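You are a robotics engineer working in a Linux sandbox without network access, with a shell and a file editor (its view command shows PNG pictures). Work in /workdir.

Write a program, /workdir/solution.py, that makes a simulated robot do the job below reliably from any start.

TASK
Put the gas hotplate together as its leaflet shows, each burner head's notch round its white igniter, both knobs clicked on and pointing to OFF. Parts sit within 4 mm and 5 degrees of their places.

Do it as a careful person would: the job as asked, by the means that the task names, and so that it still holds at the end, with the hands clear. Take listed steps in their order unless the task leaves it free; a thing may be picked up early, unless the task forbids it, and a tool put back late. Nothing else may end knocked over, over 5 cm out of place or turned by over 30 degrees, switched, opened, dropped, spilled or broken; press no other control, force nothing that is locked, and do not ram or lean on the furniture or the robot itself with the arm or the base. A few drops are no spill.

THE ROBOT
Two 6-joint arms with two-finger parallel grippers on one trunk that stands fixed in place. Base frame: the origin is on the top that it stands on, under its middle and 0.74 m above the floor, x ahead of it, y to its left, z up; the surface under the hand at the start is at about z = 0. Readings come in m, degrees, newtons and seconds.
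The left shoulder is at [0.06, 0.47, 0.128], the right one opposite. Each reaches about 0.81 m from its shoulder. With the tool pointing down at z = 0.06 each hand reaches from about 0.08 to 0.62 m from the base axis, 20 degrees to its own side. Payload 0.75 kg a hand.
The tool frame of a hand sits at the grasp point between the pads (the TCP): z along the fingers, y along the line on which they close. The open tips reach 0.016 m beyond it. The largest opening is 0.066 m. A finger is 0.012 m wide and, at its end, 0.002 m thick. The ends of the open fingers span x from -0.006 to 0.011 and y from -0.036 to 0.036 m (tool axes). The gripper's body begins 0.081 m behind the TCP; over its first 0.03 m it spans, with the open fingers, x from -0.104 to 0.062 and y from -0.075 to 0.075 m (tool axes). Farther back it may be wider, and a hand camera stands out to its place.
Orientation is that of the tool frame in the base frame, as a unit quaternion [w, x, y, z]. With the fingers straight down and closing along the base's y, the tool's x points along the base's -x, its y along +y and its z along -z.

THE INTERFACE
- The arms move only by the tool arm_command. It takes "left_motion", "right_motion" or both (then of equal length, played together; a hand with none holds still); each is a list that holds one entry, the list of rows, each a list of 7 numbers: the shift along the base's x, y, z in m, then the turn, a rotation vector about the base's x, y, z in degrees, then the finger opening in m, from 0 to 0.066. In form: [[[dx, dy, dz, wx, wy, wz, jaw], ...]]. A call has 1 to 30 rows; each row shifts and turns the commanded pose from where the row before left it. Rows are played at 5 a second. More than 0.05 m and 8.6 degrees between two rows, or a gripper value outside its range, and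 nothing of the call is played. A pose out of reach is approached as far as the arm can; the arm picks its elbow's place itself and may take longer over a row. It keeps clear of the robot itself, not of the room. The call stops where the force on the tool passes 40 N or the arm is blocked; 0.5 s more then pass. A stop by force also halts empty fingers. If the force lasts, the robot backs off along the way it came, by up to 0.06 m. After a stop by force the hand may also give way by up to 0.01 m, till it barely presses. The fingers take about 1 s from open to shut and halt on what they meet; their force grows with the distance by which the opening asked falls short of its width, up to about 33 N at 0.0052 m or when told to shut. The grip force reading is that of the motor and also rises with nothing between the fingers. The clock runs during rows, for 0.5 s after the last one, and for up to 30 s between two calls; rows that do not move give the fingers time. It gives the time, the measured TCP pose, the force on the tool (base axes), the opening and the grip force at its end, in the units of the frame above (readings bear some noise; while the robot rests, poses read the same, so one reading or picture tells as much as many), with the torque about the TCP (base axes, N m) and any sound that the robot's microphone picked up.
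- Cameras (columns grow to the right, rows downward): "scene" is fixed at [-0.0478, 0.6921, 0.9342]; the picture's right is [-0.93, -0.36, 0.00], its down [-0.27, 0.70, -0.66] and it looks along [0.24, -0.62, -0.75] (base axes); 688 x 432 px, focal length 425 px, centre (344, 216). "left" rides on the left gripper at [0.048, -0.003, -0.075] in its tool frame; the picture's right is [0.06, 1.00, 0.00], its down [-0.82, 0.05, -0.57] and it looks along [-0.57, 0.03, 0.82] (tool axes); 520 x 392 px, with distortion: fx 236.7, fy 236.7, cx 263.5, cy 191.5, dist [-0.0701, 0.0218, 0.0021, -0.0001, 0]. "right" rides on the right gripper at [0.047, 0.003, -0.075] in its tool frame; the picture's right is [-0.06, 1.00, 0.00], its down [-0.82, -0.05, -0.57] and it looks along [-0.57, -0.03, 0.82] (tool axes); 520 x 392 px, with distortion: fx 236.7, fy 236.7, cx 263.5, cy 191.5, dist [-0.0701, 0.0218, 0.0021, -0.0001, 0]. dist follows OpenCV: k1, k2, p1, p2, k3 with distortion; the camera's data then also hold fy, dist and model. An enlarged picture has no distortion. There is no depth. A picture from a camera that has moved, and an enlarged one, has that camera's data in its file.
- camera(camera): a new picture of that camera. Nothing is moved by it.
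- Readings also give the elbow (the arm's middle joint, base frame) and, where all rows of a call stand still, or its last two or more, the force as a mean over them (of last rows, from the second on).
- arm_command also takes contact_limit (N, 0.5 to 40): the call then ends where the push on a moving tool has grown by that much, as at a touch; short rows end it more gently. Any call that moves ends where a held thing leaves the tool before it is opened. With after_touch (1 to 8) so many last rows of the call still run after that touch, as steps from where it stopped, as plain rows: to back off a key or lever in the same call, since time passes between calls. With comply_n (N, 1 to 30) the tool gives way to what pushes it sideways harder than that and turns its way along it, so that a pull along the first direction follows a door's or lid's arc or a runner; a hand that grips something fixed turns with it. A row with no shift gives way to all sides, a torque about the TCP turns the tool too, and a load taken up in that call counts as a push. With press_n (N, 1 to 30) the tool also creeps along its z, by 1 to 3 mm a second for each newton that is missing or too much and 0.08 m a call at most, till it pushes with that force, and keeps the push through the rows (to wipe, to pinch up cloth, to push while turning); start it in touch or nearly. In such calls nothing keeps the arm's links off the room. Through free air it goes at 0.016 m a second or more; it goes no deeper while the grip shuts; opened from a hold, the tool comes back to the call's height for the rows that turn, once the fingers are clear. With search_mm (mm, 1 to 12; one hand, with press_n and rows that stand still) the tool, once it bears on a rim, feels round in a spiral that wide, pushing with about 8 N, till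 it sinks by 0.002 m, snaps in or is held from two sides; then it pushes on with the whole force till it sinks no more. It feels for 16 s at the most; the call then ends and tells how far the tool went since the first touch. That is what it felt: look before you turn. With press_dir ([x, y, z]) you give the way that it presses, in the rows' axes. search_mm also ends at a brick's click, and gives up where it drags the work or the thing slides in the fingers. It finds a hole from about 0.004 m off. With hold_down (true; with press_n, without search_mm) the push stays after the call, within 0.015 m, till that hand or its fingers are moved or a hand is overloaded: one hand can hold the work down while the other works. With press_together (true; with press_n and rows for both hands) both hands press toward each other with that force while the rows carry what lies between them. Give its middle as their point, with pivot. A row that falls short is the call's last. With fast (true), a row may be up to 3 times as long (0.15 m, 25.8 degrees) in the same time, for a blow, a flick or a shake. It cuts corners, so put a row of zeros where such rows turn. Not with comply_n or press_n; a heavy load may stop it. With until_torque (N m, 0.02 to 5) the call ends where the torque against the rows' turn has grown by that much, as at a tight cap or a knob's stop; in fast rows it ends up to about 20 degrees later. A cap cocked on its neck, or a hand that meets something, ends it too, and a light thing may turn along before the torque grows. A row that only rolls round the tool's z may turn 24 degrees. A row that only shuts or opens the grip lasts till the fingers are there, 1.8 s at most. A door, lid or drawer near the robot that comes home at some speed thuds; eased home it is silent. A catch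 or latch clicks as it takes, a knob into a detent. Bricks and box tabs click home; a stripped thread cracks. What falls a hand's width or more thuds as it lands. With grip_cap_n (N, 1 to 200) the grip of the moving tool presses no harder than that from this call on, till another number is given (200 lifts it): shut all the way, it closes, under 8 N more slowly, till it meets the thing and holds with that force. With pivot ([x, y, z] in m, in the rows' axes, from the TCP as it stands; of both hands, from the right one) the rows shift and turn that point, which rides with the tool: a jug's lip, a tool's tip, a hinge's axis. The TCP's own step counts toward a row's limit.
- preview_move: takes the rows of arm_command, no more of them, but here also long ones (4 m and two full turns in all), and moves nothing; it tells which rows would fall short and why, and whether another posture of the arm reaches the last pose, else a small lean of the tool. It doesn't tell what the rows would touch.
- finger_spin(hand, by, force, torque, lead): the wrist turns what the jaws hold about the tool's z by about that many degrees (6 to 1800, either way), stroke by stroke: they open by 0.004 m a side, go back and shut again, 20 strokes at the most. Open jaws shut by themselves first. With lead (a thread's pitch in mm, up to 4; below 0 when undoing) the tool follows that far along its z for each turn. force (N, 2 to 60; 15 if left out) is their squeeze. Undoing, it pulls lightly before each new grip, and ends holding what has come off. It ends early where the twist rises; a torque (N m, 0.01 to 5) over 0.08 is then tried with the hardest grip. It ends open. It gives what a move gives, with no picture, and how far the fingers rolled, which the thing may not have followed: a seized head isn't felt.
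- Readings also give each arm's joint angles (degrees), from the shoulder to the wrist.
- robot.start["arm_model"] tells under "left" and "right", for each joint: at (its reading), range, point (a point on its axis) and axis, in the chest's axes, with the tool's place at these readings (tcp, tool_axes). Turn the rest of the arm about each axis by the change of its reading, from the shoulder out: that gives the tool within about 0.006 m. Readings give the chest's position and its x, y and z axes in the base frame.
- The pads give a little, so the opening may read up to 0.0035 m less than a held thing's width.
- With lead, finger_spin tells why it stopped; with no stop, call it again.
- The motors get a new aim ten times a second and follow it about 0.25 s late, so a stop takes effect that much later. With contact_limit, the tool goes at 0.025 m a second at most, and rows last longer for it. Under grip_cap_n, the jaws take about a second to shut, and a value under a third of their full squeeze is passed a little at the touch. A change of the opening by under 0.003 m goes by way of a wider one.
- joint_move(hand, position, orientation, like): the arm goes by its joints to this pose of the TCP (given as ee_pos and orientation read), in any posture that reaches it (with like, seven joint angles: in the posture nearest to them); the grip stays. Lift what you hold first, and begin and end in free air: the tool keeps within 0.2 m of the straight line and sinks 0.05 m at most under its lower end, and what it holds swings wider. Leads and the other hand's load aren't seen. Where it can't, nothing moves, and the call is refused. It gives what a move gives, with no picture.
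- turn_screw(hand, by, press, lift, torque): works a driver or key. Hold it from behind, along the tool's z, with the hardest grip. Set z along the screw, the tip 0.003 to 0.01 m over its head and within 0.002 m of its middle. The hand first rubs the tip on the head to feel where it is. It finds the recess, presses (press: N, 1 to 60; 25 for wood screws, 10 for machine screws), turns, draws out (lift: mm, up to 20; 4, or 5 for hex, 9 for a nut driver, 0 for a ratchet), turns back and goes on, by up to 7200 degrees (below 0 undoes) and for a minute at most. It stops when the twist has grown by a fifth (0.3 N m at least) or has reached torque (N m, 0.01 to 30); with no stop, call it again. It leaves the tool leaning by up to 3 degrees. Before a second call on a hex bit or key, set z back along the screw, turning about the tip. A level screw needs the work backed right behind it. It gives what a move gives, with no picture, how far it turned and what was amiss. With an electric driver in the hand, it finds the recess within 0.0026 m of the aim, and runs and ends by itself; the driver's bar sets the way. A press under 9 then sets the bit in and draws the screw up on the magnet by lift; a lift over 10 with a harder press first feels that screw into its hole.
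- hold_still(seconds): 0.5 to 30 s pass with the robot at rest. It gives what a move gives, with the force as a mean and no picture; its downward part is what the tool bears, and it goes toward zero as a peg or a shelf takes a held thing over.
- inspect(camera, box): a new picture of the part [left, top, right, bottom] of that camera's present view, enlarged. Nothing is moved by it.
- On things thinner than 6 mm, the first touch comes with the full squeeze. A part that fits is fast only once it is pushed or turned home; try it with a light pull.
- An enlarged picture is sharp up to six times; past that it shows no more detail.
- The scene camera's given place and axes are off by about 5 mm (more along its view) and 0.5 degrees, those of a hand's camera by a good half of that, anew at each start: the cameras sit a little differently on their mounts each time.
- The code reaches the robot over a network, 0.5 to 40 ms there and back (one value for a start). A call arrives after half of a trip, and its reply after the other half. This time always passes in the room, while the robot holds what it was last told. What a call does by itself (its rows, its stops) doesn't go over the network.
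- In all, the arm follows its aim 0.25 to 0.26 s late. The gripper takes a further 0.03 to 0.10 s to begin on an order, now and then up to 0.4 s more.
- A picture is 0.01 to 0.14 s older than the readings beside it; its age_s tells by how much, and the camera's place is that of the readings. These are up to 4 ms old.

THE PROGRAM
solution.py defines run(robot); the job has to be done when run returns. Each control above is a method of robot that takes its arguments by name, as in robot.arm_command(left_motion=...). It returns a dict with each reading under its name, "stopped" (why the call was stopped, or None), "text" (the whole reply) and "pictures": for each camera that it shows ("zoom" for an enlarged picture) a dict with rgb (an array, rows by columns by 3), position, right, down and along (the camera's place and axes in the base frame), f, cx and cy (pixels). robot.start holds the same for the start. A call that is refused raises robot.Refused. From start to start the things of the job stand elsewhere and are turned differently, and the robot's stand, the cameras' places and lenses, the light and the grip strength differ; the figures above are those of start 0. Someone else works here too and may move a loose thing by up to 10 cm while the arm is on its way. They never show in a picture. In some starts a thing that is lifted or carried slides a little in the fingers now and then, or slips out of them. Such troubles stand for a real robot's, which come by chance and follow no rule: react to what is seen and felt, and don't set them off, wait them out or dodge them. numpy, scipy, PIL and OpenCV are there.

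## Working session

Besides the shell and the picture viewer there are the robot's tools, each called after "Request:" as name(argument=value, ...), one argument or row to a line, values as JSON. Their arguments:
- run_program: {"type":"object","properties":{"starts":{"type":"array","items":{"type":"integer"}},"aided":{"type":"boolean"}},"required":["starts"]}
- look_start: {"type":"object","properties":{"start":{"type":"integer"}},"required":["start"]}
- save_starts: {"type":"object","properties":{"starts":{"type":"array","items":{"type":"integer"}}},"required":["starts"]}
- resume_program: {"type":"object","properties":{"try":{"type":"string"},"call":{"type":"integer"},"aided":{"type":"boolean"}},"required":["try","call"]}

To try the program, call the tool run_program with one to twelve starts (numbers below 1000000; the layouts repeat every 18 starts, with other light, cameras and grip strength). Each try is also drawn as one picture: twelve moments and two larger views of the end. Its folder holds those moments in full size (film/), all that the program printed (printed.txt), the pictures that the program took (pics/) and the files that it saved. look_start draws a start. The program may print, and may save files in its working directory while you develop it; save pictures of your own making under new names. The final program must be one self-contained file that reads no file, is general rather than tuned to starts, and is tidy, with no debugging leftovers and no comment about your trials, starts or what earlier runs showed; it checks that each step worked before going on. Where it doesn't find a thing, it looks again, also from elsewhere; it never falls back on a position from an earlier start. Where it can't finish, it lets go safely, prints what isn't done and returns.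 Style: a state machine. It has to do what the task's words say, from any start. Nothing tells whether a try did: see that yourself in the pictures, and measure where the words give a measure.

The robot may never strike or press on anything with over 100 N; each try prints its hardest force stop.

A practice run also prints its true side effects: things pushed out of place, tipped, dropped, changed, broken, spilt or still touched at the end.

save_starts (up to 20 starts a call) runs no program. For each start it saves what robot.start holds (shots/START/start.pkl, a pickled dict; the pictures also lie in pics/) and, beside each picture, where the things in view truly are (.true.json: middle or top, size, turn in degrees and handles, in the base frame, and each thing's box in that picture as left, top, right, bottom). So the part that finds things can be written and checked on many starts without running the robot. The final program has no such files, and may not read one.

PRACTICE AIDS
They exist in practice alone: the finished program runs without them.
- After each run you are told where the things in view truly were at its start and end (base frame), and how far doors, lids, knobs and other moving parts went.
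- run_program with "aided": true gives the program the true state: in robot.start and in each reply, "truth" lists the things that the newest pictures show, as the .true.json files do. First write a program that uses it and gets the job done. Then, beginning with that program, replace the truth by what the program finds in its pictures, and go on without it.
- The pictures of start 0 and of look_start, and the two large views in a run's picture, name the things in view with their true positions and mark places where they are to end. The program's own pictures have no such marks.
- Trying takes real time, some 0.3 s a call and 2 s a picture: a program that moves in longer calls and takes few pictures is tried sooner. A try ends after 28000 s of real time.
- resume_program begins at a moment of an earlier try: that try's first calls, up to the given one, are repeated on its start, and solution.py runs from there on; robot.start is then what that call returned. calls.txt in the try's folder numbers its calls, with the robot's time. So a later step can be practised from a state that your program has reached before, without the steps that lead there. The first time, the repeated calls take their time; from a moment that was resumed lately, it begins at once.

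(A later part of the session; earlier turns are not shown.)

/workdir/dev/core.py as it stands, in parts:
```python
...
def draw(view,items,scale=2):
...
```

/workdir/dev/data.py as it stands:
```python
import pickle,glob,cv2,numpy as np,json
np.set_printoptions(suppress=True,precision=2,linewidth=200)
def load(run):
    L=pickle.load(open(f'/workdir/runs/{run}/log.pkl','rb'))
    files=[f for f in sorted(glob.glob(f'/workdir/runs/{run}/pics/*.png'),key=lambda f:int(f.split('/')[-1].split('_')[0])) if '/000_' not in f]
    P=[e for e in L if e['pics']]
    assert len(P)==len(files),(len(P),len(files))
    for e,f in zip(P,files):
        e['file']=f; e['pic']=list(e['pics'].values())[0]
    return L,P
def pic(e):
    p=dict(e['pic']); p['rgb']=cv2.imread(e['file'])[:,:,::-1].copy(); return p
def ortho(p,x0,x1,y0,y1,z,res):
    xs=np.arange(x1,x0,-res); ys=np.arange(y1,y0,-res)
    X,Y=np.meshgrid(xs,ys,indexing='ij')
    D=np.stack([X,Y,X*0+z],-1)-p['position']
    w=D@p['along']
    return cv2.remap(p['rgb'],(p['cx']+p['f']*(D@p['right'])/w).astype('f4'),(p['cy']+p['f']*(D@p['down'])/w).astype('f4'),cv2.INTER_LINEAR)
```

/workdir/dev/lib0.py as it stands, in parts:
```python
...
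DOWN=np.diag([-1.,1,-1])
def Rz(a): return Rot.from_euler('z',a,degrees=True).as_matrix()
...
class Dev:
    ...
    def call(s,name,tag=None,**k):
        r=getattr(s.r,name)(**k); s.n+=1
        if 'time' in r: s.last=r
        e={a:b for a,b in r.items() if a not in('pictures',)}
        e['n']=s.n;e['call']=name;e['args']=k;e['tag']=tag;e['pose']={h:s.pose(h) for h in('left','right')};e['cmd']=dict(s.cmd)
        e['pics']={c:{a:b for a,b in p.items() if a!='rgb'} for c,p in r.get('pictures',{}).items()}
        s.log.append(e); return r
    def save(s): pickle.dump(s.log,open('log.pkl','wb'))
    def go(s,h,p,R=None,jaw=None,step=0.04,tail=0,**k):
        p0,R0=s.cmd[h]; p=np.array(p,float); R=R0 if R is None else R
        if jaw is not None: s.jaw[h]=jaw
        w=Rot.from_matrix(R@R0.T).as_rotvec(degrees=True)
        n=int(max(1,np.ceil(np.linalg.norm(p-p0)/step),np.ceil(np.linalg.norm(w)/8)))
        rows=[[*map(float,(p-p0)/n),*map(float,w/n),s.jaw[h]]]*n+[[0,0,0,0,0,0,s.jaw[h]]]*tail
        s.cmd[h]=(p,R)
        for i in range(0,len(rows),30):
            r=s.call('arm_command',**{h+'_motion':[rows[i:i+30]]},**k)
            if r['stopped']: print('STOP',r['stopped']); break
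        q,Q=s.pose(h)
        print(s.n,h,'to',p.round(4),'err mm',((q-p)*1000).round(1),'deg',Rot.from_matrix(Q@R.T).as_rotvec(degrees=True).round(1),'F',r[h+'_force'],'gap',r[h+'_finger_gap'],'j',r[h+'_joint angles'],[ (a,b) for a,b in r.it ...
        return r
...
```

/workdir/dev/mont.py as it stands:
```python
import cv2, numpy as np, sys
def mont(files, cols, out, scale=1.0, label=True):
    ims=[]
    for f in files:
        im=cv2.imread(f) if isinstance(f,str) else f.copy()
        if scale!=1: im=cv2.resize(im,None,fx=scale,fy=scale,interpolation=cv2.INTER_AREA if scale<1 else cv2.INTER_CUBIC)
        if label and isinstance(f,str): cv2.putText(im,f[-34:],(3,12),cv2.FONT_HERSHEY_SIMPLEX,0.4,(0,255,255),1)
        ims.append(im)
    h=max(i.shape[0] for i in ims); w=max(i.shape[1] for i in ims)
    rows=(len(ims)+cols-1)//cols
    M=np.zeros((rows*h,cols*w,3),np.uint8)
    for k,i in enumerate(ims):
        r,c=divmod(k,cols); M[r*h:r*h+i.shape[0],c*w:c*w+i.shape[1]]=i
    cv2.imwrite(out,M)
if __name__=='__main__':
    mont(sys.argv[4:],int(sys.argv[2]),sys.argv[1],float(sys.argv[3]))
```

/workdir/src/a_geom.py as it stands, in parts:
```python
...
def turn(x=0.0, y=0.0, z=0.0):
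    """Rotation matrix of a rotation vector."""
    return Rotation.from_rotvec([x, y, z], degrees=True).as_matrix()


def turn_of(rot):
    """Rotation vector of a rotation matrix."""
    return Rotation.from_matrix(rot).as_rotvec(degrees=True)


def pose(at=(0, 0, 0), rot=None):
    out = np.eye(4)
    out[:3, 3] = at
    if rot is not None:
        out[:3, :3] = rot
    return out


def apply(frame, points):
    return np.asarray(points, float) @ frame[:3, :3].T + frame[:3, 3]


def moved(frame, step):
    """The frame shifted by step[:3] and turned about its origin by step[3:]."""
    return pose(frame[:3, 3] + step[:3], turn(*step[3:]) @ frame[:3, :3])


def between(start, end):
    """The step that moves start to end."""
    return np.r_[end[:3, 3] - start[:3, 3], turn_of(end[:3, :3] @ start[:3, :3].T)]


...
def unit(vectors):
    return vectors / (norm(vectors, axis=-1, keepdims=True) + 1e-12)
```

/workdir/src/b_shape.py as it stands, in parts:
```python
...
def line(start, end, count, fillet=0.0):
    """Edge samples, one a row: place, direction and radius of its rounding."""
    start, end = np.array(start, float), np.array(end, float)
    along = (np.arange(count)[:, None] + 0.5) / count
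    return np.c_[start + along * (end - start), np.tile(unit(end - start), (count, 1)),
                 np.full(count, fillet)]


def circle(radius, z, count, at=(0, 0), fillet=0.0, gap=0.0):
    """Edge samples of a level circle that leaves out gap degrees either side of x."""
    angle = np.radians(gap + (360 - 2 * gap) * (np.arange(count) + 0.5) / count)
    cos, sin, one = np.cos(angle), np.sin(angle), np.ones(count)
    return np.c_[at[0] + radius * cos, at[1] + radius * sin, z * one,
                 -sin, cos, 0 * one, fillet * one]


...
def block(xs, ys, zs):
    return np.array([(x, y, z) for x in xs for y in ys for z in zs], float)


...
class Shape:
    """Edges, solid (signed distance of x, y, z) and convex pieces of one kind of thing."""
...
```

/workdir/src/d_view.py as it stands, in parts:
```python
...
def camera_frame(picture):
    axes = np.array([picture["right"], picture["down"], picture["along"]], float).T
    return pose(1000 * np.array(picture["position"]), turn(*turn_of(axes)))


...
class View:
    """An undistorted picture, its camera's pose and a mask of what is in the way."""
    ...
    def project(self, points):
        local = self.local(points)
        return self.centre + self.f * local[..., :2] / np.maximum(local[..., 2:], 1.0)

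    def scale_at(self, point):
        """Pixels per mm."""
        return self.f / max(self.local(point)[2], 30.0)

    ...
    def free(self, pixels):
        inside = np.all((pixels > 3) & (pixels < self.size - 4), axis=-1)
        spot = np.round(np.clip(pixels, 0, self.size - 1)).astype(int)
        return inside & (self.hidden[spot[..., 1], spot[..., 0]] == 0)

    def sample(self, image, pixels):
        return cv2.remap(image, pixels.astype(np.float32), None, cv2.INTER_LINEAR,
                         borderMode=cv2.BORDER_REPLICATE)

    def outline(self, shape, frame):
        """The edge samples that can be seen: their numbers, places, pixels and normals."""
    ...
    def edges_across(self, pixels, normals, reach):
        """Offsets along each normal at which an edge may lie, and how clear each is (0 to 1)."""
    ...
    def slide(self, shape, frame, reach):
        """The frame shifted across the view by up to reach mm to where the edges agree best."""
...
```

View /workdir/pics/m1.png

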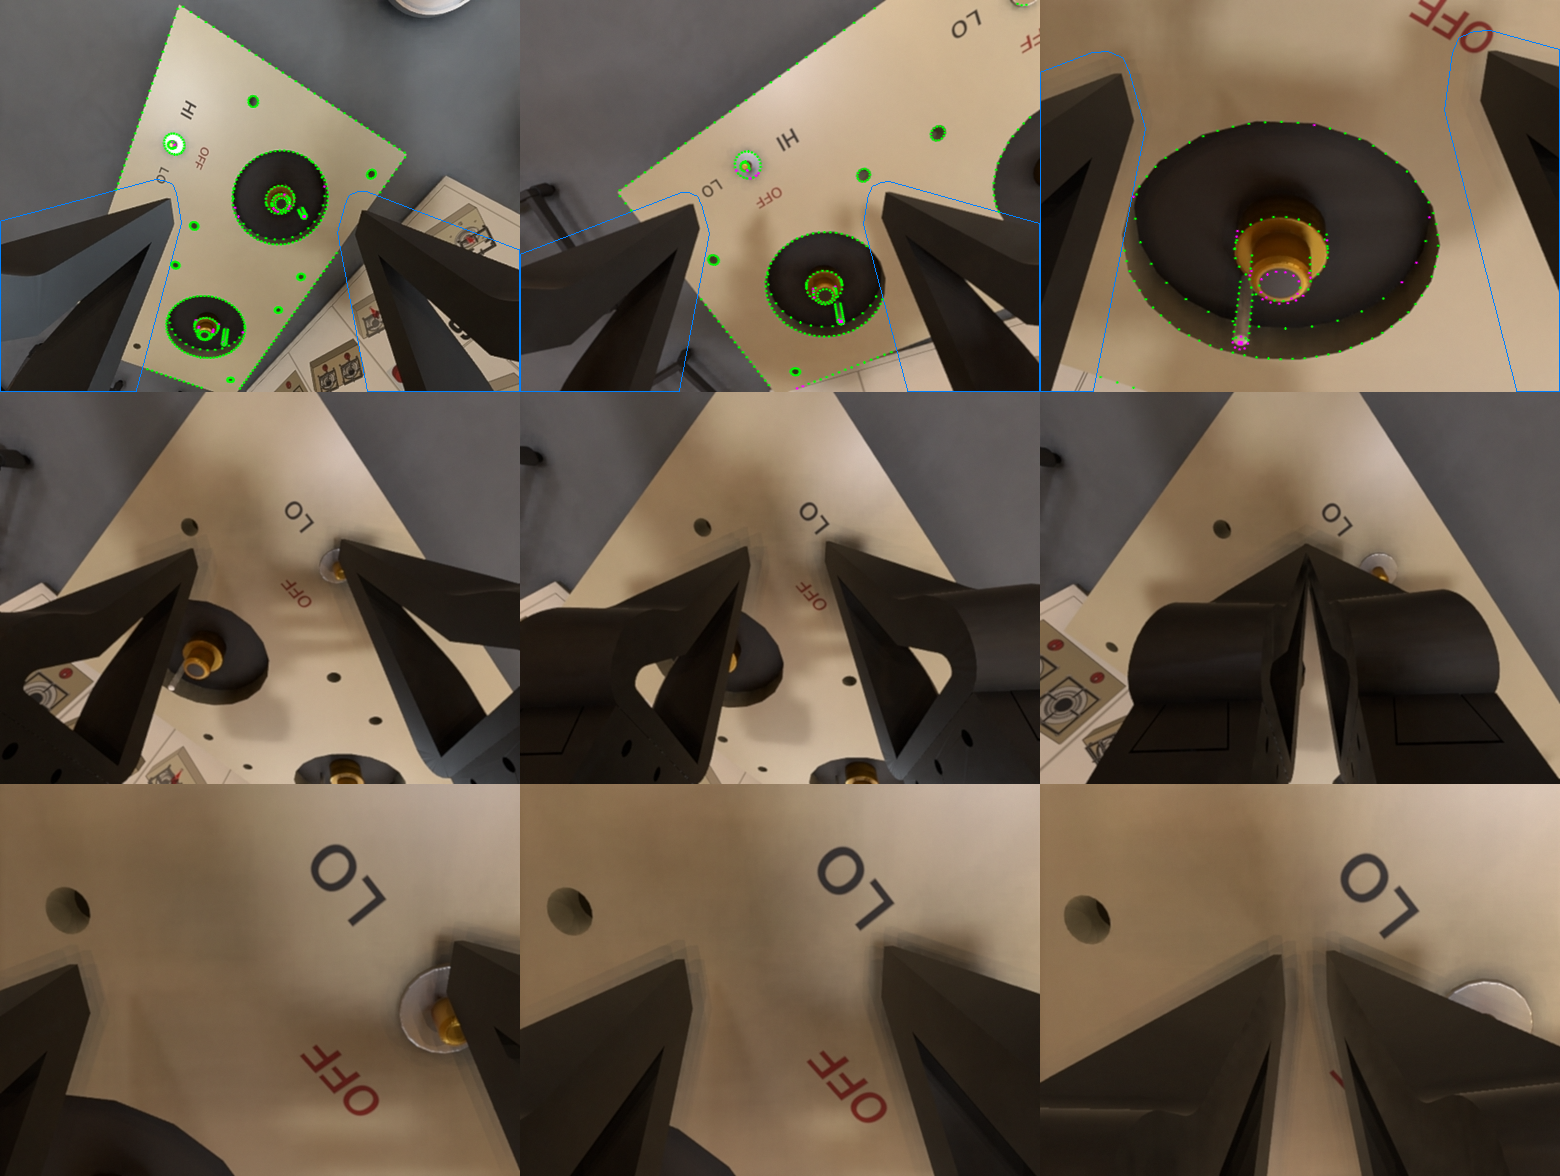

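```bash
cd /workdir/src; cat > e_chain.py <<'E'
# --------------------------------------------------------------------------
# The arms
# --------------------------------------------------------------------------

class Chain:
    """Kinematics of one arm, from the robot's own description of it."""

    def __init__(self, model, chest):
        self.used = [k for k, (low, high) in enumerate(model["range"]) if high > low]
        self.rest = np.array(model["at"])[self.used]
        self.limits = np.array(model["range"])[self.used]
        self.points = apply(chest, 1000 * np.array(model["point"])[self.used])
        self.axes = unit(np.array(model["axis"])[self.used] @ chest[:3, :3].T)
        axes = turn(*turn_of(np.array(model["tool_axes"]).T))
        self.tool = chest @ pose(1000 * np.array(model["tcp"]), axes)

    def forward(self, joints):
        """Tool pose, its change per degree of each joint, and the places of the joints."""
        turns = Rotation.from_rotvec(self.axes * (joints - self.rest)[:, None], degrees=True)
        rot, at = np.eye(3), np.zeros(3)
        points, axes = np.zeros((2, 6, 3))
        for k, own in enumerate(turns.as_matrix()):
            points[k], axes[k] = rot @ self.points[k] + at, rot @ self.axes[k]
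            rot = rot @ own
            at = points[k] - rot @ self.points[k]
        tool = pose(at, rot) @ self.tool
        return tool, np.c_[np.radians(np.cross(axes, tool[:3, 3] - points)), axes].T, points

    def solve(self, tool, joints):
        """Joint angles near the given ones that reach the pose, or None."""
        for _ in range(30):
            now, jacobian, _ = self.forward(joints)
            step = between(now, tool)
            if norm(step) < 0.01:
                return joints
            change = np.linalg.solve(jacobian.T @ jacobian + 1e-4 * np.eye(6), jacobian.T @ step)
            joints = joints + change * min(1, 20 / np.abs(change).max())
        return None

    def room(self, joints):
        """Degrees left to the nearest end of a joint's range."""
        if joints is None:
            return -180.0
        return min((joints - self.limits[:, 0]).min(), (self.limits[:, 1] - joints).min())


E
cd ../dev; cat > t4.py <<'E'
from core import *
from scipy.optimize import least_squares
O=pickle.load(open('hp.pkl','rb'))
H=pose([370,-15,63])
for run,s in(('005_start13',13),('005_start2',2)):
  st=pickle.load(open(f'../shots/{s}/start.pkl','rb'))
  for h in('left','right'):
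    ch=Chain(st['arm_model'][h],pose(np.array(st['chest position'])*1000,np.array(st['chest axes']).T))
    D=[];fk=[]
    for r,e,C,F,info,sup,cnt in O:
        if r!=run or e['tag']!='hp_'+h: continue
        T=pose(e['pose'][h][0]*1000,e['pose'][h][1]); q=np.array(e.get(h+'_joint angles') or [0]*7)[ch.used]
        q=ch.solve(T,ch.rest); M=inv(T)@C
        true=H@inv(F)@T
        D.append((q,T,M,true,F,info))
    E=np.array([between(d[1],d[3]) for d in D])
    print(run,h,len(D),'mount sd',np.std([between(D[0][2],d[2]) for d in D],0),'\n raw mean',E.mean(0),'sd',E.std(0))
    if s==13 and h=='left':
        for d,e in zip(D[:8],E): print('   ',d[0].round(0),e.round(1),np.linalg.solve(ch.forward(d[0])[1],e).round(1))
    def grav(q):
        T,J,P=ch.forward(q); A=J[3:].T
        ms=[((P[1]+P[2])/2,0.8,1),((P[2]+P[4])/2,0.9,2),(P[4]*.6+T[:3,3]*.4,0.9,5)]
        t=np.zeros(6)
        for c,m,k in ms:
            for j in range(k+1): t[j]+=A[j]@np.cross((c-P[j])/1000,[0,0,-9.8*m])
        return t
    G=[grav(d[0]) for d in D]
    for name,n in(('off',6),('off+mount',12),('+grav',18),('+gain',24)):
        def res(x,full=False):
            x=np.r_[x,np.zeros(24-len(x))]; out=[]
            for d,g in zip(D,G):
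                q=d[0]; T=ch.forward(q+x[:6]+x[12:18]*g+x[18:]*(q-ch.rest)/100)[0]@moved(np.eye(4),x[6:12])
                out.append(between(T,d[3]))
            out=np.array(out)
            return out if full else np.r_[(out/[.5,.5,.5,.15,.15,.15]).ravel(),x/np.r_[[4]*6,3,3,3,.3,.3,.3,[2]*6,[2]*6]]
        x=least_squares(res,np.zeros(n)).x
        print('  ',name,'rms',np.sqrt((res(x,True)**2).mean(0)),x.round(1))
E
python3 t4.py
```

```text
005_start13 left 22 mount sd [0.43 0.19 0.16 0.05 0.07 0.04] 
 raw mean [-5.99 -0.73 -4.04 -1.57  0.24  4.87] sd [1.12 2.2  1.53 0.78 0.55 0.24]
    [ 51.  25.  50.  -5. 118. -26.] [-5.2  1.4 -2.9 -0.4 -0.6  5.1] [-0.  -1.8  3.4  1.1 -1.9  5.7]
    [ 52.  35.  36.  -1. 125.  -7.] [-5.8  1.4 -2.1  0.  -0.7  4.9] [ 0.1 -2.7  5.1  1.2 -2.8  5.6]
    [ 55.  36.  31.  -4. 123. -16.] [-5.2  1.5 -2.5 -0.5 -0.4  4.9] [ 0.1 -3.   5.9  1.2 -3.1  5.8]
    [ 57.  43.  22.  -4. 125. -13.] [-4.6  2.4 -1.8 -0.4 -0.3  4.9] [-0.  -5.7 11.3  1.3 -5.8  5.9]
    [ 65.   6.  73. -11.  97.   8.] [-6.5  0.  -3.7 -1.6  0.8  5. ] [ 0.3 -0.8  1.7  1.1 -0.9  5.9]
    [ 47.   1.  93.  -4.  75. -36.] [-4.   1.9 -2.4 -1.6  1.   5.4] [-0.2 -0.8  1.4  0.9 -0.8  5.2]
    [ 64.  37.  21.  -6. 125.  23.] [-5.2  0.2 -2.9 -1.1  0.4  4.7] [ 0.1 -5.  10.1  1.8 -5.4  6.3]
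    [ 64.  39.  19.  -6. 126.  23.] [-5.5 -0.5 -2.9 -1.   0.4  4.8] [ 0.1 -5.3 10.7  1.9 -5.6  6.5]
   off rms [1.33 3.35 1.3  0.24 0.17 0.08] [ 0.3 -0.6  1.4  1.2 -1.   5.9]
   off+mount rms [0.59 0.45 0.45 0.08 0.08 0.05] [-0.  -0.1  0.2  1.  -0.6  5.4  5.3 -1.3  2.1  0.1  0.2 -0. ]
   +grav rms [0.53 0.48 0.37 0.09 0.09 0.06] [ 0.  -0.2  0.4  1.  -0.5  5.4  5.1 -1.4  2.3  0.1  0.1 -0.   0.   0.  -0.1  0.5  0.4  0. ]
   +gain rms [0.51 0.46 0.33 0.08 0.09 0.06] [-0.1 -1.1  1.9  1.  -0.5  5.4  4.8 -1.5  2.5  0.1  0.2 -0.   0.   0.2 -0.4 -0.1  0.2  0.   0.4 -1.7 -0.  -0.5 -0.5  0.1]
005_start13 right 22 mount sd [0.54 0.35 0.17 0.06 0.05 0.05] 
 raw mean [ 0.95 -4.87 -1.76 -0.12  1.31  2.5 ] sd [1.62 0.95 0.57 0.44 0.37 0.21]
   off rms [2.26 1.12 0.51 0.15 0.13 0.08] [-0.7 -0.   0.4  0.5  0.5 -3.2]
   off+mount rms [0.26 0.34 0.32 0.1  0.09 0.08] [-0.5  0.4 -0.1  0.5  0.5 -3.1  3.  -1.9  0.1 -0.1 -0.1 -0. ]
   +grav rms [0.24 0.34 0.29 0.11 0.08 0.08] [-0.5  0.5 -0.4  0.5  0.6 -3.1  3.  -2.   0.2 -0.1 -0.  -0.  -0.  -0.   0.1  0.1  0.2 -0. ]
   +gain rms [0.24 0.35 0.28 0.11 0.08 0.08] [-0.6  0.6 -0.6  0.5  0.5 -3.1  3.  -1.9  0.2 -0.1 -0.  -0.   0.  -0.   0.1  0.2  0.  -0.   0.1  0.2 -0.   0.2 -0.1 -0. ]
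005_start2 left 22 mount sd [0.19 0.38 0.17 0.09 0.03 0.05] 
 raw mean [0.15 9.26 1.44 0.05 4.22 0.73] sd [1.42 2.33 1.5  0.64 0.24 0.67]
   off rms [1.71 1.68 0.86 0.35 0.38 0.15] [-2.2 -0.2 -0.4  3.7  2.3 -0.8]
   off+mount rms [1.03 0.82 0.53 0.19 0.15 0.07] [-1.8 -0.1 -0.1  3.4  2.2 -0.5 -0.8  2.9 -1.1  0.6  0.1  0. ]
   +grav rms [1.06 0.78 0.54 0.18 0.15 0.07] [-1.8 -0.1  0.6  3.4  2.2 -0.5 -0.9  2.9 -1.1  0.6  0.1  0.   0.   0.  -0.2  0.2  0.4 -0. ]
   +gain rms [1.06 0.78 0.55 0.16 0.15 0.07] [-1.8 -0.1  0.2  3.4  2.2 -0.5 -0.8  3.  -1.5  0.6  0.   0.  -0.  -0.  -0.   0.5  0.8 -0.  -0.2  0.  -0.1  0.2  0.4  0. ]
005_start2 right 22 mount sd [0.36 0.47 0.14 0.04 0.08 0.05] 
 raw mean [-0.65 -0.06 -1.38 -0.24 -1.    0.1 ] sd [0.77 0.72 0.61 0.2  0.1  0.29]
   off rms [0.74 0.82 0.49 0.15 0.1  0.05] [ 0.5 -0.3  0.7 -1.  -0.7  0.3]
   off+mount rms [0.3  0.3  0.4  0.06 0.1  0.04] [ 0.5 -0.2  0.3 -1.1 -0.5  0.3  1.   0.5  1.6 -0.1  0.1  0. ]
   +grav rms [0.29 0.22 0.32 0.06 0.09 0.04] [ 0.5 -0.4  0.9 -1.1 -0.4  0.3  1.1  0.4  2.2 -0.1  0.2  0.  -0.   0.  -0.2  0.7  0.8  0. ]
   +gain rms [0.27 0.22 0.32 0.07 0.09 0.03] [ 0.5 -0.7  1.2 -1.1 -0.4  0.3  1.1  0.4  2.2 -0.1  0.2  0.  -0.   0.1 -0.3  0.2  0.9  0.  -0.1 -0.4  0.  -0.7  0.   0.1]
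```

```bash
cd /workdir
cat src/a_geom.py src/e_chain.py dev/lib0.py > solution.py; cat >> solution.py <<'E'
def run(robot):
    d=Dev(robot)
    try: main(d)
    finally: d.save()
def main(d):
    st=d.r.start; h='left'
    ch=Chain(st['arm_model'][h],pose(np.array(st['chest position'])*1000,np.array(st['chest axes']).T))
    d.go('right',[0.3,-0.47,0.25],DOWN)
    d.go(h,[0.37,0.07,0.16],Rz(-30)@DOWN)
    q=ch.solve(pose(d.cmd[h][0]*1000,d.cmd[h][1]),ch.rest)
    def to(q,**k):
        T=ch.forward(q)[0]; d.go(h,T[:3,3]/1000,T[:3,:3],tag='ramp',**k)
    u=np.array([.5,1,-1,1,1,1])
    for k in [.1]*15+[-.1]*25+[.1]*25+[-.25]*12+[.25]*12+[-.5]*6+[.5]*6+[-3,3,-2,2,-1.5,1.5]:
        q=q+k*u; to(q)
    for k in(-3,3):
        q=q+k*u; to(q)
        for s in(.5,.5,1,2,4,8): d.call('hold_still','ramp',seconds=s)
    for k in(-3,3):
        q=q+k*u; to(q); q=q-k*u/6; to(q)
        for s in(.5,2,8): d.call('hold_still','ramp',seconds=s)
    print(d.call('preview_move',left_motion=[[[0,0,0.01,0,0,0,0.066]]])['text'])
    print(d.call('preview_move',left_motion=[[[0.5,0,0.01,0,0,0,0.066]]])['text'])
    d.go(h,[0.5,0.45,0.16],DOWN); d.go(h,[0.5,0.45,0.05],DOWN,jaw=0.01)
    def show(r): print(d.n,{k:v for k,v in r.items() if k not in('text','truth','pictures') and not k.startswith(('right','chest','left_el','left_j','left j','left_g','left_fi'))})
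    Z=[0,0,0,0,0,0,0.01]
    def rows(*a,**k): show(d.call('arm_command',left_motion=[list(a)],**k))
    print('contact')
    rows(*[[0,0,-.002,0,0,0,.01]]*25,contact_limit=5)
    rows(Z,Z,Z); rows([0,0,.03,0,0,0,.01],Z,Z); rows([0,0,-.02,0,0,0,.01],Z,Z)
    print('steps')
    for i in range(9): rows([0,0,-.003,0,0,0,.01],Z,Z)
    rows([0,0,.03,0,0,0,.01],Z,Z); rows([0,0,-.012,0,0,0,.01],Z,Z)
    print('press')
    rows(*[Z]*10,press_n=5); rows(Z,Z,Z);rows(*[Z]*10,press_n=15); rows(Z,Z,Z); rows([0,0,.03,0,0,0,.01],Z,Z)
E
```

```text
(no output)
```

Request:
run_program(
  starts=[13],
)

```text
start 13: the program ran to its end; ended at 181 s after 157 calls; force stops 0; side effects: none; picture: runs/006_start13/film.png
truly, at the start (base frame, m): drip pan middle [0.384, 0.325, 0.01], turned -64.0 degrees; burner head middle [0.242, 0.351, 0.01], turned -129.0 degrees; burner cap middle [0.422, 0.534, 0.008], turned -43.0 degrees; small grate middle [0.469, -0.352, 0.021], turned 6.0 degrees; drip pan middle [0.626, 0.289, 0.01], turned 147.0 degrees; burner head middle [0.332, 0.513, 0.01], turned -176.0 degrees; burner cap middle [0.592, -0.34, 0.008], turned -178.0 degrees; small grate middle [0.233, -0.366, 0.021], turned 80.0 degrees; red knob middle [0.399, -0.47, 0.014], turned 168.0 degrees; red knob middle [0.418, -0.548, 0.014], turned 119.0 degrees; gas hotplate middle [0.348, -0.015, 0.039], turned -90.0 degrees; hotplate leaflet middle [0.61, -0.04, 0.133], turned -96.0 degrees
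truly, at the end (base frame, m): drip pan middle [0.384, 0.325, 0.01], turned -64.0 degrees; burner head middle [0.242, 0.351, 0.01], turned -129.0 degrees; burner cap middle [0.422, 0.534, 0.008], turned -43.0 degrees; small grate middle [0.469, -0.352, 0.021], turned 6.0 degrees; drip pan middle [0.626, 0.289, 0.01], turned 147.0 degrees; burner head middle [0.332, 0.513, 0.01], turned -176.0 degrees; burner cap middle [0.592, -0.34, 0.008], turned -178.0 degrees; small grate middle [0.233, -0.366, 0.021], turned 80.0 degrees; red knob middle [0.399, -0.47, 0.014], turned 168.0 degrees; red knob middle [0.418, -0.548, 0.014], turned 119.0 degrees; linen tray middle [0.375, 0.87, 0.023], turned 0.0 degrees; coffee filter ring middle [0.355, -0.845, 0.013], turned -90.0 degrees
1.0, -0.008], 'left_force': [0.4, -0.3, 6.4], 'left_mean force': [0.64, -0.06, 4.88], 'left_torque': [0.07, 0.23, 0.01]}
148 {'stopped': None, 'time': 168.5, 'left_ee_pos': [0.4979, 0.4513, 0.0158], 'left_orientation': [0.002, -0.002, 1.0, -0.008], 'left_force': [-0.7, -0.1, 15.4], 'left_mean force': [-1.2, 0.38, 13.96], 'left_torque': [0.12, 0.4, -0.01]}
149 {'stopped': None, 'time': 169.6, 'left_ee_pos': [0.4979, 0.4513, 0.0158], 'left_orientation': [0.003, -0.002, 1.0, -0.008], 'left_force': [-4.2, 0.5, 20.7], 'left_mean force': [-4.24, 0.01, 20.13], 'left_torque': [0.1, 0.48, 0.06]}
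150 {'stopped': None, 'time': 170.7, 'left_ee_pos': [0.4979, 0.4513, 0.0157], 'left_orientation': [0.004, -0.002, 1.0, -0.008], 'left_force': [-6.7, -0.1, 23.8], 'left_mean force': [-6.32, 0.12, 23.59], 'left_torque': [0.16, 0.58, 0.02]}
151 {'stopped': None, 'time': 171.8, 'left_ee_pos': [0.4912, 0.4515, 0.0198], 'left_orientation': [-0.018, -0.002, 1.0, -0.008], 'left_force': [-1.0, -0.9, -2.3], 'left_mean force': [-1.39, -0.15, -2.4], 'left_torque': [-0.04, -0.13, 0.0]}
152 {'stopped': None, 'time': 173.0, 'left_ee_pos': [0.4958, 0.4515, 0.0191], 'left_orientation': [-0.005, -0.002, 1.0, -0.008], 'left_force': [3.1, 0.5, 0.9], 'left_mean force': [2.94, -0.23, 0.78], 'left_torque': [0.03, 0.18, 0.0]}
press
153 {'stopped': None, 'time': 175.5, 'left_ee_pos': [0.4973, 0.4516, 0.0164], 'left_orientation': [0.002, -0.002, 1.0, -0.008], 'left_force': [-0.8, 0.7, 4.3], 'left_mean force': [-0.78, -0.13, 7.62], 'left_torque': [0.0, -0.14, 0.03]}
154 {'stopped': None, 'time': 176.6, 'left_ee_pos': [0.4973, 0.4516, 0.0164], 'left_orientation': [0.002, -0.002, 1.0, -0.008], 'left_force': [-1.5, 0.2, 2.4], 'left_mean force': [-0.63, 0.26, 2.23], 'left_torque': [0.03, -0.18, 0.0]}
155 {'stopped': None, 'time': 179.2, 'left_ee_pos': [0.4972, 0.4516, 0.0163], 'left_orientation': [0.004, -0.002, 1.0, -0.008], 'left_force': [-5.5, 0.3, 12.1], 'left_mean force': [-6.37, 0.06, 15.98], 'left_torque': [0.06, 0.06, 0.05]}
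156 {'stopped': None, 'time': 180.3, 'left_ee_pos': [0.4972, 0.4516, 0.0163], 'left_orientation': [0.004, -0.002, 1.0, -0.008], 'left_force': [-4.7, -0.1, 11.2], 'left_mean force': [-5.07, -0.01, 11.58], 'left_torque': [0.04, 0.11, -0.01]}
157 {'stopped': None, 'time': 181.4, 'left_ee_pos': [0.4907, 0.4517, 0.0228], 'left_orientation': [-0.02, -0.002, 1.0, -0.008], 'left_force': [-0.5, -0.9, -3.0], 'left_mean force': [-0.94, 0.15, -2.6], 'left_torque': [-0.02, -0.13, -0.02]}
```

```bash
cd /workdir/dev; cat > plot.py <<'E'
import cv2,numpy as np
def plot(series,title='',w=520,h=260,dots=True):
    im=np.full((h,w,3),255,np.uint8); X=np.concatenate([np.asarray(s[0],float) for s in series]); Y=np.concatenate([np.asarray(s[1],float) for s in series])
    x0,x1,y0,y1=X.min(),X.max()+1e-9,Y.min(),Y.max()+1e-9
    f=lambda x,y:np.c_[40+(np.asarray(x)-x0)/(x1-x0)*(w-50),h-18-(np.asarray(y)-y0)/(y1-y0)*(h-34)].round().astype(np.int32)
    for y in np.linspace(y0,y1,5):
        p=f([x0,x1],[y,y]); cv2.line(im,tuple(p[0]),tuple(p[1]),(220,)*3); cv2.putText(im,f'{y:.2f}',(0,p[0,1]+4),0,.35,(0,0,0))
    for x in np.linspace(x0,x1,5): cv2.putText(im,f'{x:.1f}',(f([x],[y0])[0,0]-15,h-3),0,.35,(0,0,0))
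    for s,c in zip(series,[(200,0,0),(0,0,220),(0,150,0),(0,150,200),(150,0,150),(0,0,0)]*9):
        p=f(s[0],s[1])
        if len(s)<3: cv2.polylines(im,[p],False,c,1,cv2.LINE_AA)
        for a in p: cv2.circle(im,tuple(a),1,c,-1)
    cv2.putText(im,title,(45,11),0,.4,(0,0,0)); return im
E
cat > t5.py <<'E'
from core import *
from plot import plot
L,P=load('006_start13'); h='left'
st=pickle.load(open(f'../shots/13/start.pkl','rb'))
ch=Chain(st['arm_model'][h],pose(np.array(st['chest position'])*1000,np.array(st['chest axes']).T))
Q=[];C=[];TA=[];fk=[]
for e in L:
    if e['call']=='preview_move': print(e['text'])
    if e['tag']!='ramp': continue
    T=pose(e['pose'][h][0]*1000,e['pose'][h][1]); q=ch.solve(T,ch.rest); Q.append(q)
    fk.append(q-np.array(e[h+'_joint angles'])[ch.used])
    C.append(ch.solve(pose(e['cmd'][h][0]*1000,e['cmd'][h][1]),q)); J=ch.forward(q)[1]
    TA.append(J[:3].T@np.array(e[h+'_force'])*57.3/1000+J[3:].T@np.array(e[h+'_torque']))
Q,C,TA=map(np.array,(Q,C,TA)); print(np.mean(fk,0),np.std(fk,0)); print(J)
ims=[]
for j in range(6):
    k,b=np.polyfit((C-Q)[:,j],TA[:,j],1); print(j,'Nm/deg',k,'zero',-b/k,'res deg',np.std((TA[:,j]-b)/k-(C-Q)[:,j]))
    n=np.arange(len(Q)); ims.append(plot([(n,(C-Q)[:,j]),(n,(TA[:,j]-b)/k),(n,(C-C[0])[:,j]/5)],f'j{j+1} cmd-q; torque; cmd/5',750,240))
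mont(ims,2,'../pics/m1.png')
for e in L[135:]:
    if e['call']=='arm_command': print(e['n'],np.sum(e['args']['left_motion'][0],0)[2].round(3),np.array(e['left_ee_pos'])*1000,e.get('left_mean force',e['left_force']),e['stopped'],{k:v for k,v in e.items() if k not in L[3] and 'mean' not in k})
E
python3 t5.py
```

```text
every row is in reach
left hand would fall short: row 1 (row 1: the arm is stretched; short by 0.42 m and 0.0 degrees; no clear posture reaches the last pose from here)
[ 0.01  0.01  0.   -0.   -0.02  0.02] [0.03 0.05 0.08 0.05 0.08 0.06]
[[-7.1   0.23 -2.11 -2.77 -2.11  0.  ]
 [-5.22 -0.3   2.77 -2.11  2.78  0.  ]
 [-0.   -8.81 -5.12  0.14  0.11 -0.  ]
 [ 0.    0.8   0.8  -0.61  0.8   0.05]
 [ 0.    0.61  0.61  0.8   0.6  -0.  ]
 [-1.    0.    0.    0.   -0.04  1.  ]]
0 Nm/deg -0.4035827368480338 zero 0.27323494856202407 res deg 0.6807393329383963
1 Nm/deg 0.29042810171940986 zero -0.6093016027941831 res deg 2.1681831017643103
2 Nm/deg -2.690652669745801 zero -1.3653680130051415 res deg 0.34001179825480127
3 Nm/deg -0.257138857161497 zero -0.4377424448483585 res deg 0.4651258717484891
4 Nm/deg 1.9257309208024886 zero 0.7100406923276612 res deg 0.46737417245241275
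5 Nm/deg -0.04045840579010927 zero 0.060948936279284174 res deg 0.47698233331677975
136 0.005 [495.9 448.7 159.3] [-6.5, 0.0, -2.3] None {}
137 -0.11 [497.6 451.8  54. ] [-0.3, -0.1, 2.5] None {}
138 -0.05 [496.4 451.8  16.5] [-2.9, -0.1, -0.9] stopped in row 22 (left hand): the force on the tool changed by as much as was asked; the commanded pose now lies on the row's line, as far along as the tool got {'stopped in row 22 (left hand)': "the force on the tool changed by as much as was asked; the commanded pose now lies on the row's line, as far along as the tool got"}
139 0.0 [494.9 451.8  16.5] [-2.36, -0.08, -0.57] None {}
140 0.03 [492.1 451.6  33.3] [-0.82, 0.2, -3.35] None {}
141 -0.02 [496.9 451.6  29.8] [3.12, -0.14, 1.19] None {}
142 -0.003 [498.1 451.5  29.1] [1.72, 0.28, 2.05] None {}
143 -0.003 [497.9 451.4  27.6] [0.92, -0.04, 2.21] None {}
144 -0.003 [497.6 451.4  25.4] [1.19, -0.02, 2.15] None {}
145 -0.003 [497.3 451.5  22.4] [1.45, 0.31, 1.98] None {}
146 -0.003 [498.  451.4  19.3] [1.07, 0.0, 2.27] None {}
147 -0.003 [498.  451.4  16. ] [0.64, -0.06, 4.88] None {}
148 -0.003 [497.9 451.3  15.8] [-1.2, 0.38, 13.96] None {}
149 -0.003 [497.9 451.3  15.8] [-4.24, 0.01, 20.13] None {}
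150 -0.003 [497.9 451.3  15.7] [-6.32, 0.12, 23.59] None {}
151 0.03 [491.2 451.5  19.8] [-1.39, -0.15, -2.4] None {}
152 -0.012 [495.8 451.5  19.1] [2.94, -0.23, 0.78] None {}
153 0.0 [497.3 451.6  16.4] [-0.78, -0.13, 7.62] None {}
154 0.0 [497.3 451.6  16.4] [-0.63, 0.26, 2.23] None {}
155 0.0 [497.2 451.6  16.3] [-6.37, 0.06, 15.98] None {}
156 0.0 [497.2 451.6  16.3] [-5.07, -0.01, 11.58] None {}
157 0.03 [490.7 451.7  22.8] [-0.94, 0.15, -2.6] None {}
```

View /workdir/pics/m1.png

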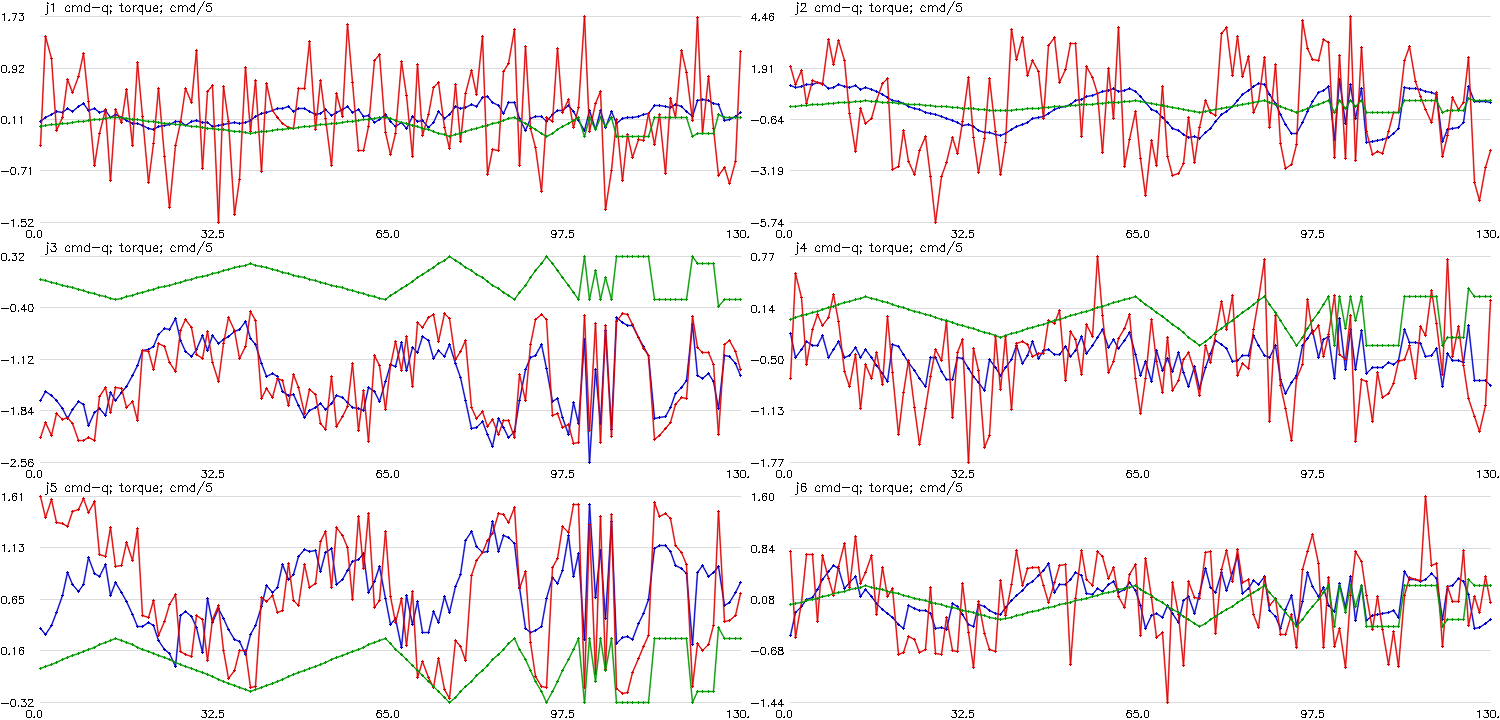

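```bash
cd /workdir/dev
cat > t6.py <<'E'
from core import *
from scipy.optimize import least_squares
d=dict(bx=-6,bz=16,by=0,ay=0,t=2,cx=-14,cy=0,ex=16,ey=18)
def fing(d,gap):
    E=[]
    for s in(1,-1):
        p=lambda x,y,z:(x,s*(gap/2+y),z)
        A=p(6,d['ay'],16);A2=p(6,d['t'],16);B=p(d['bx'],d['by'],d['bz'])
        E+=[line(A,B,10),line(A,A2,3),line(B,p(d['cx'],d['cy'],-14),24),line(A2,p(d['ex'],d['ey'],-14),24)]
    return Shape(E,lambda x,y,z:x*0+1,[])
obs=[]
for ci,(run,h) in enumerate([(r,h) for r in('005_start13','005_start2') for h in('left','right')]):
    L,P=load(run)
    M=[inv(pose(e['pose'][h][0]*1000,e['pose'][h][1]))@camera_frame(e['pic']) for e in P if e['tag'] in('tip_'+h,'hp_'+h)]
    M=moved(M[0],np.median([between(M[0],m) for m in M],0)); print(between(np.eye(4),M))
    for e in P:
        if e['tag'] in('tip_'+h,'fing_'+h):
            gap=[x for x in L[:e['n']] if 'time' in x][-1][h+'_finger_gap']*1000
            if gap>3: obs.append((ci,View(pic(e),M),gap))
X=np.zeros((4,6))
for ci in range(4):
    S=[v.slide(fing(d,g),np.eye(4),8) for c,v,g in obs if c==ci and v.f>400]; X[ci,:3]=np.median([s[0][:3,3] for s in S],0)
keys=list(d)
for w in(14,10,8,6,4,3,2,1.5,1,1):
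    C=[]
    for ci,v,g in obs:
        idx,Pt,px,n=v.outline(fing(d,g),moved(np.eye(4),X[ci])); R=int(2.5*w)+2
        off,cl=v.edges_across(px,n,R)
        st=norm(v.sample(v.smooth,px[:,None]+(off+1.5)[...,None]*n[:,None])-v.sample(v.smooth,px[:,None]+(off-1.5)[...,None]*n[:,None]),axis=2)
        sc=cl*st*np.exp(-.5*(off/w)**2); k=sc.argmax(1); ok=sc.max(1)>15
        C.append((idx[ok],(px+n*off[np.arange(len(k)),k][:,None])[ok],n[ok]))
    def res(x):
        dd=dict(zip(keys,x[24:])); XX=x[:24].reshape(4,6)
        return np.concatenate([np.sum((v.project(apply(moved(np.eye(4),XX[ci]),fing(dd,g).edges[i,:3]))-t)*n,1) for (ci,v,g),(i,t,n) in zip(obs,C)]+[XX[:,3:].ravel()*10])
    r=least_squares(res,np.r_[X.ravel(),list(d.values())],loss='soft_l1',max_nfev=6); X=r.x[:24].reshape(4,6); d=dict(zip(keys,r.x[24:]))
print({k:round(float(v),2) for k,v in d.items()},np.median(abs(r.fun))); print(X)
ims=[draw(v,[(fing(d,g),moved(np.eye(4),X[ci]))],1) for ci,v,g in [obs[i] for i in(1,15,38)]]
pickle.dump([(ci,dict(rgb=v.rgb,f=v.f,cx=v.centre[0]+.5,cy=v.centre[1]+.5),inv(moved(np.eye(4),X[ci]))@v.frame,g) for ci,v,g in obs if v.f<400],open('fing.pkl','wb'))
# printed labels
O=pickle.load(open('hp.pkl','rb')); acc=[]
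for r,e,Cm,F,info,sup,cnt in O:
    v=View(pic(e),inv(F)@Cm)
    for s in(1,-1):
        c=np.array([-108,88*s,0])
        if v.scale_at(c)>1.9 and v.free(v.project(c+block((-10,33),(-42,42),(0,)))).all():
            Xg,Yg=np.meshgrid(np.arange(35,-10,-.1),np.arange(45,-45,-.1),indexing='ij')
            acc.append(v.sample(v.rgb,v.project(np.dstack([Xg,Yg,Xg*0])+c)).astype('f4')); acc[-1]*=200/np.median(acc[-1],(0,1))
a=np.median(acc,0).clip(0,255).astype('u1'); print(len(acc))
for c in cv2.findContours((a[...,1]<140).astype('u1'),cv2.RETR_LIST,cv2.CHAIN_APPROX_NONE)[0]:
    if len(c)>60:
        x,y,w,h=cv2.boundingRect(c); print('x',round(35-(y+h-.5)*.1,1),round(35-(y-.5)*.1,1),'y',round(45-(x+w-.5)*.1,1),round(45-(x-.5)*.1,1),[(round(35-p[1]*.1,1),round(45-p[0]*.1,1)) for p in cv2.approxPolyDP(c,5,True)[:,0].tolist()][:12] if cv2.contourArea(c)<.7*w*h else '')
mont(ims,3,'../pics/m1.png'); b=cv2.imread('../pics/m1.png'); cv2.imwrite('../pics/m1.png',np.hstack([b,cv2.copyMakeBorder(cv2.resize(a[...,::-1],(450,225)),0,167,0,0,0)]))
E
time python3 t6.py
```

```text
[ 47.26  -2.22 -75.57 -28.14 -26.35  83.61]
[ 48.05   3.57 -76.12 -26.96 -28.56  90.18]
[ 46.93  -2.97 -75.63 -28.17 -26.51  83.64]
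[ 47.01   3.17 -76.19 -26.82 -28.62  90.21]
{'bx': -3.8, 'bz': 15.75, 'by': -0.16, 'ay': -0.06, 't': 1.5, 'cx': -14.63, 'cy': 2.87, 'ex': 11.72, 'ey': 15.47} 0.22995571214618715
[[-2.5   1.65 -0.74 -0.11 -0.04  0.35]
 [-0.13  2.46 -0.34  0.1   0.08 -0.29]
 [ 2.23 -1.07  3.38 -0.23  0.    0.2 ]
 [ 0.85 -0.18 -0.83  0.08 -0.03 -0.31]]
8
x -5.2 -2.4 y 1.3 4.8 [(-2.8, 4.7), (-2.4, 3.7), (-5.1, 1.4), (-5.1, 2.6), (-4.3, 2.6)]
x -2.6 3.1 y -37.6 -32.5 
x -3.7 4.1 y -30.0 -24.5 [(4.0, -24.7), (-3.6, -24.7), (-3.6, -29.9), (-2.4, -29.7), (-2.3, -25.9), (3.7, -25.9)]
x -3.9 4.2 y -38.9 -31.2 
x -4.6 5.0 y 24.8 26.6 
x -4.6 5.0 y 28.6 36.8 [(5.0, 36.5), (-4.4, 36.5), (-4.2, 34.9), (-0.9, 35.0), (-0.2, 34.1), (-0.3, 30.6), (-4.3, 30.4), (-4.3, 28.8), (5.0, 28.7), (4.9, 30.4), (1.9, 30.3), (1.1, 31.0)]
x -9.2 10.0 y -10.1 6.9 [(9.6, -4.1), (9.9, -0.6), (8.7, 2.8), (4.2, 6.4), (1.6, 6.8), (-3.6, 4.9), (-5.9, 2.1), (-5.8, 0.3), (-6.7, 0.5), (-7.1, -3.5), (-8.2, 1.0), (-6.7, 5.6)]
x 23.0 28.4 y 4.1 8.8 
x 22.1 29.4 y -10.0 -4.8 [(29.2, -9.7), (29.1, -4.9), (22.3, -5.0), (22.5, -6.0), (24.8, -6.2), (25.1, -9.7), (25.9, -9.6), (26.0, -6.2), (28.1, -6.1), (28.3, -9.5)]
x 22.1 29.4 y -3.6 1.6 [(29.2, -3.3), (29.0, 1.5), (22.3, 1.4), (22.4, 0.4), (24.8, 0.1), (24.9, -3.2), (25.9, -3.1), (26.0, 0.1), (27.7, 0.4), (28.3, -0.1), (28.3, -3.3)]
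x 22.0 29.4 y 2.8 10.0 
real	0m14.650s
user	0m17.550s
sys	0m0.379s
```

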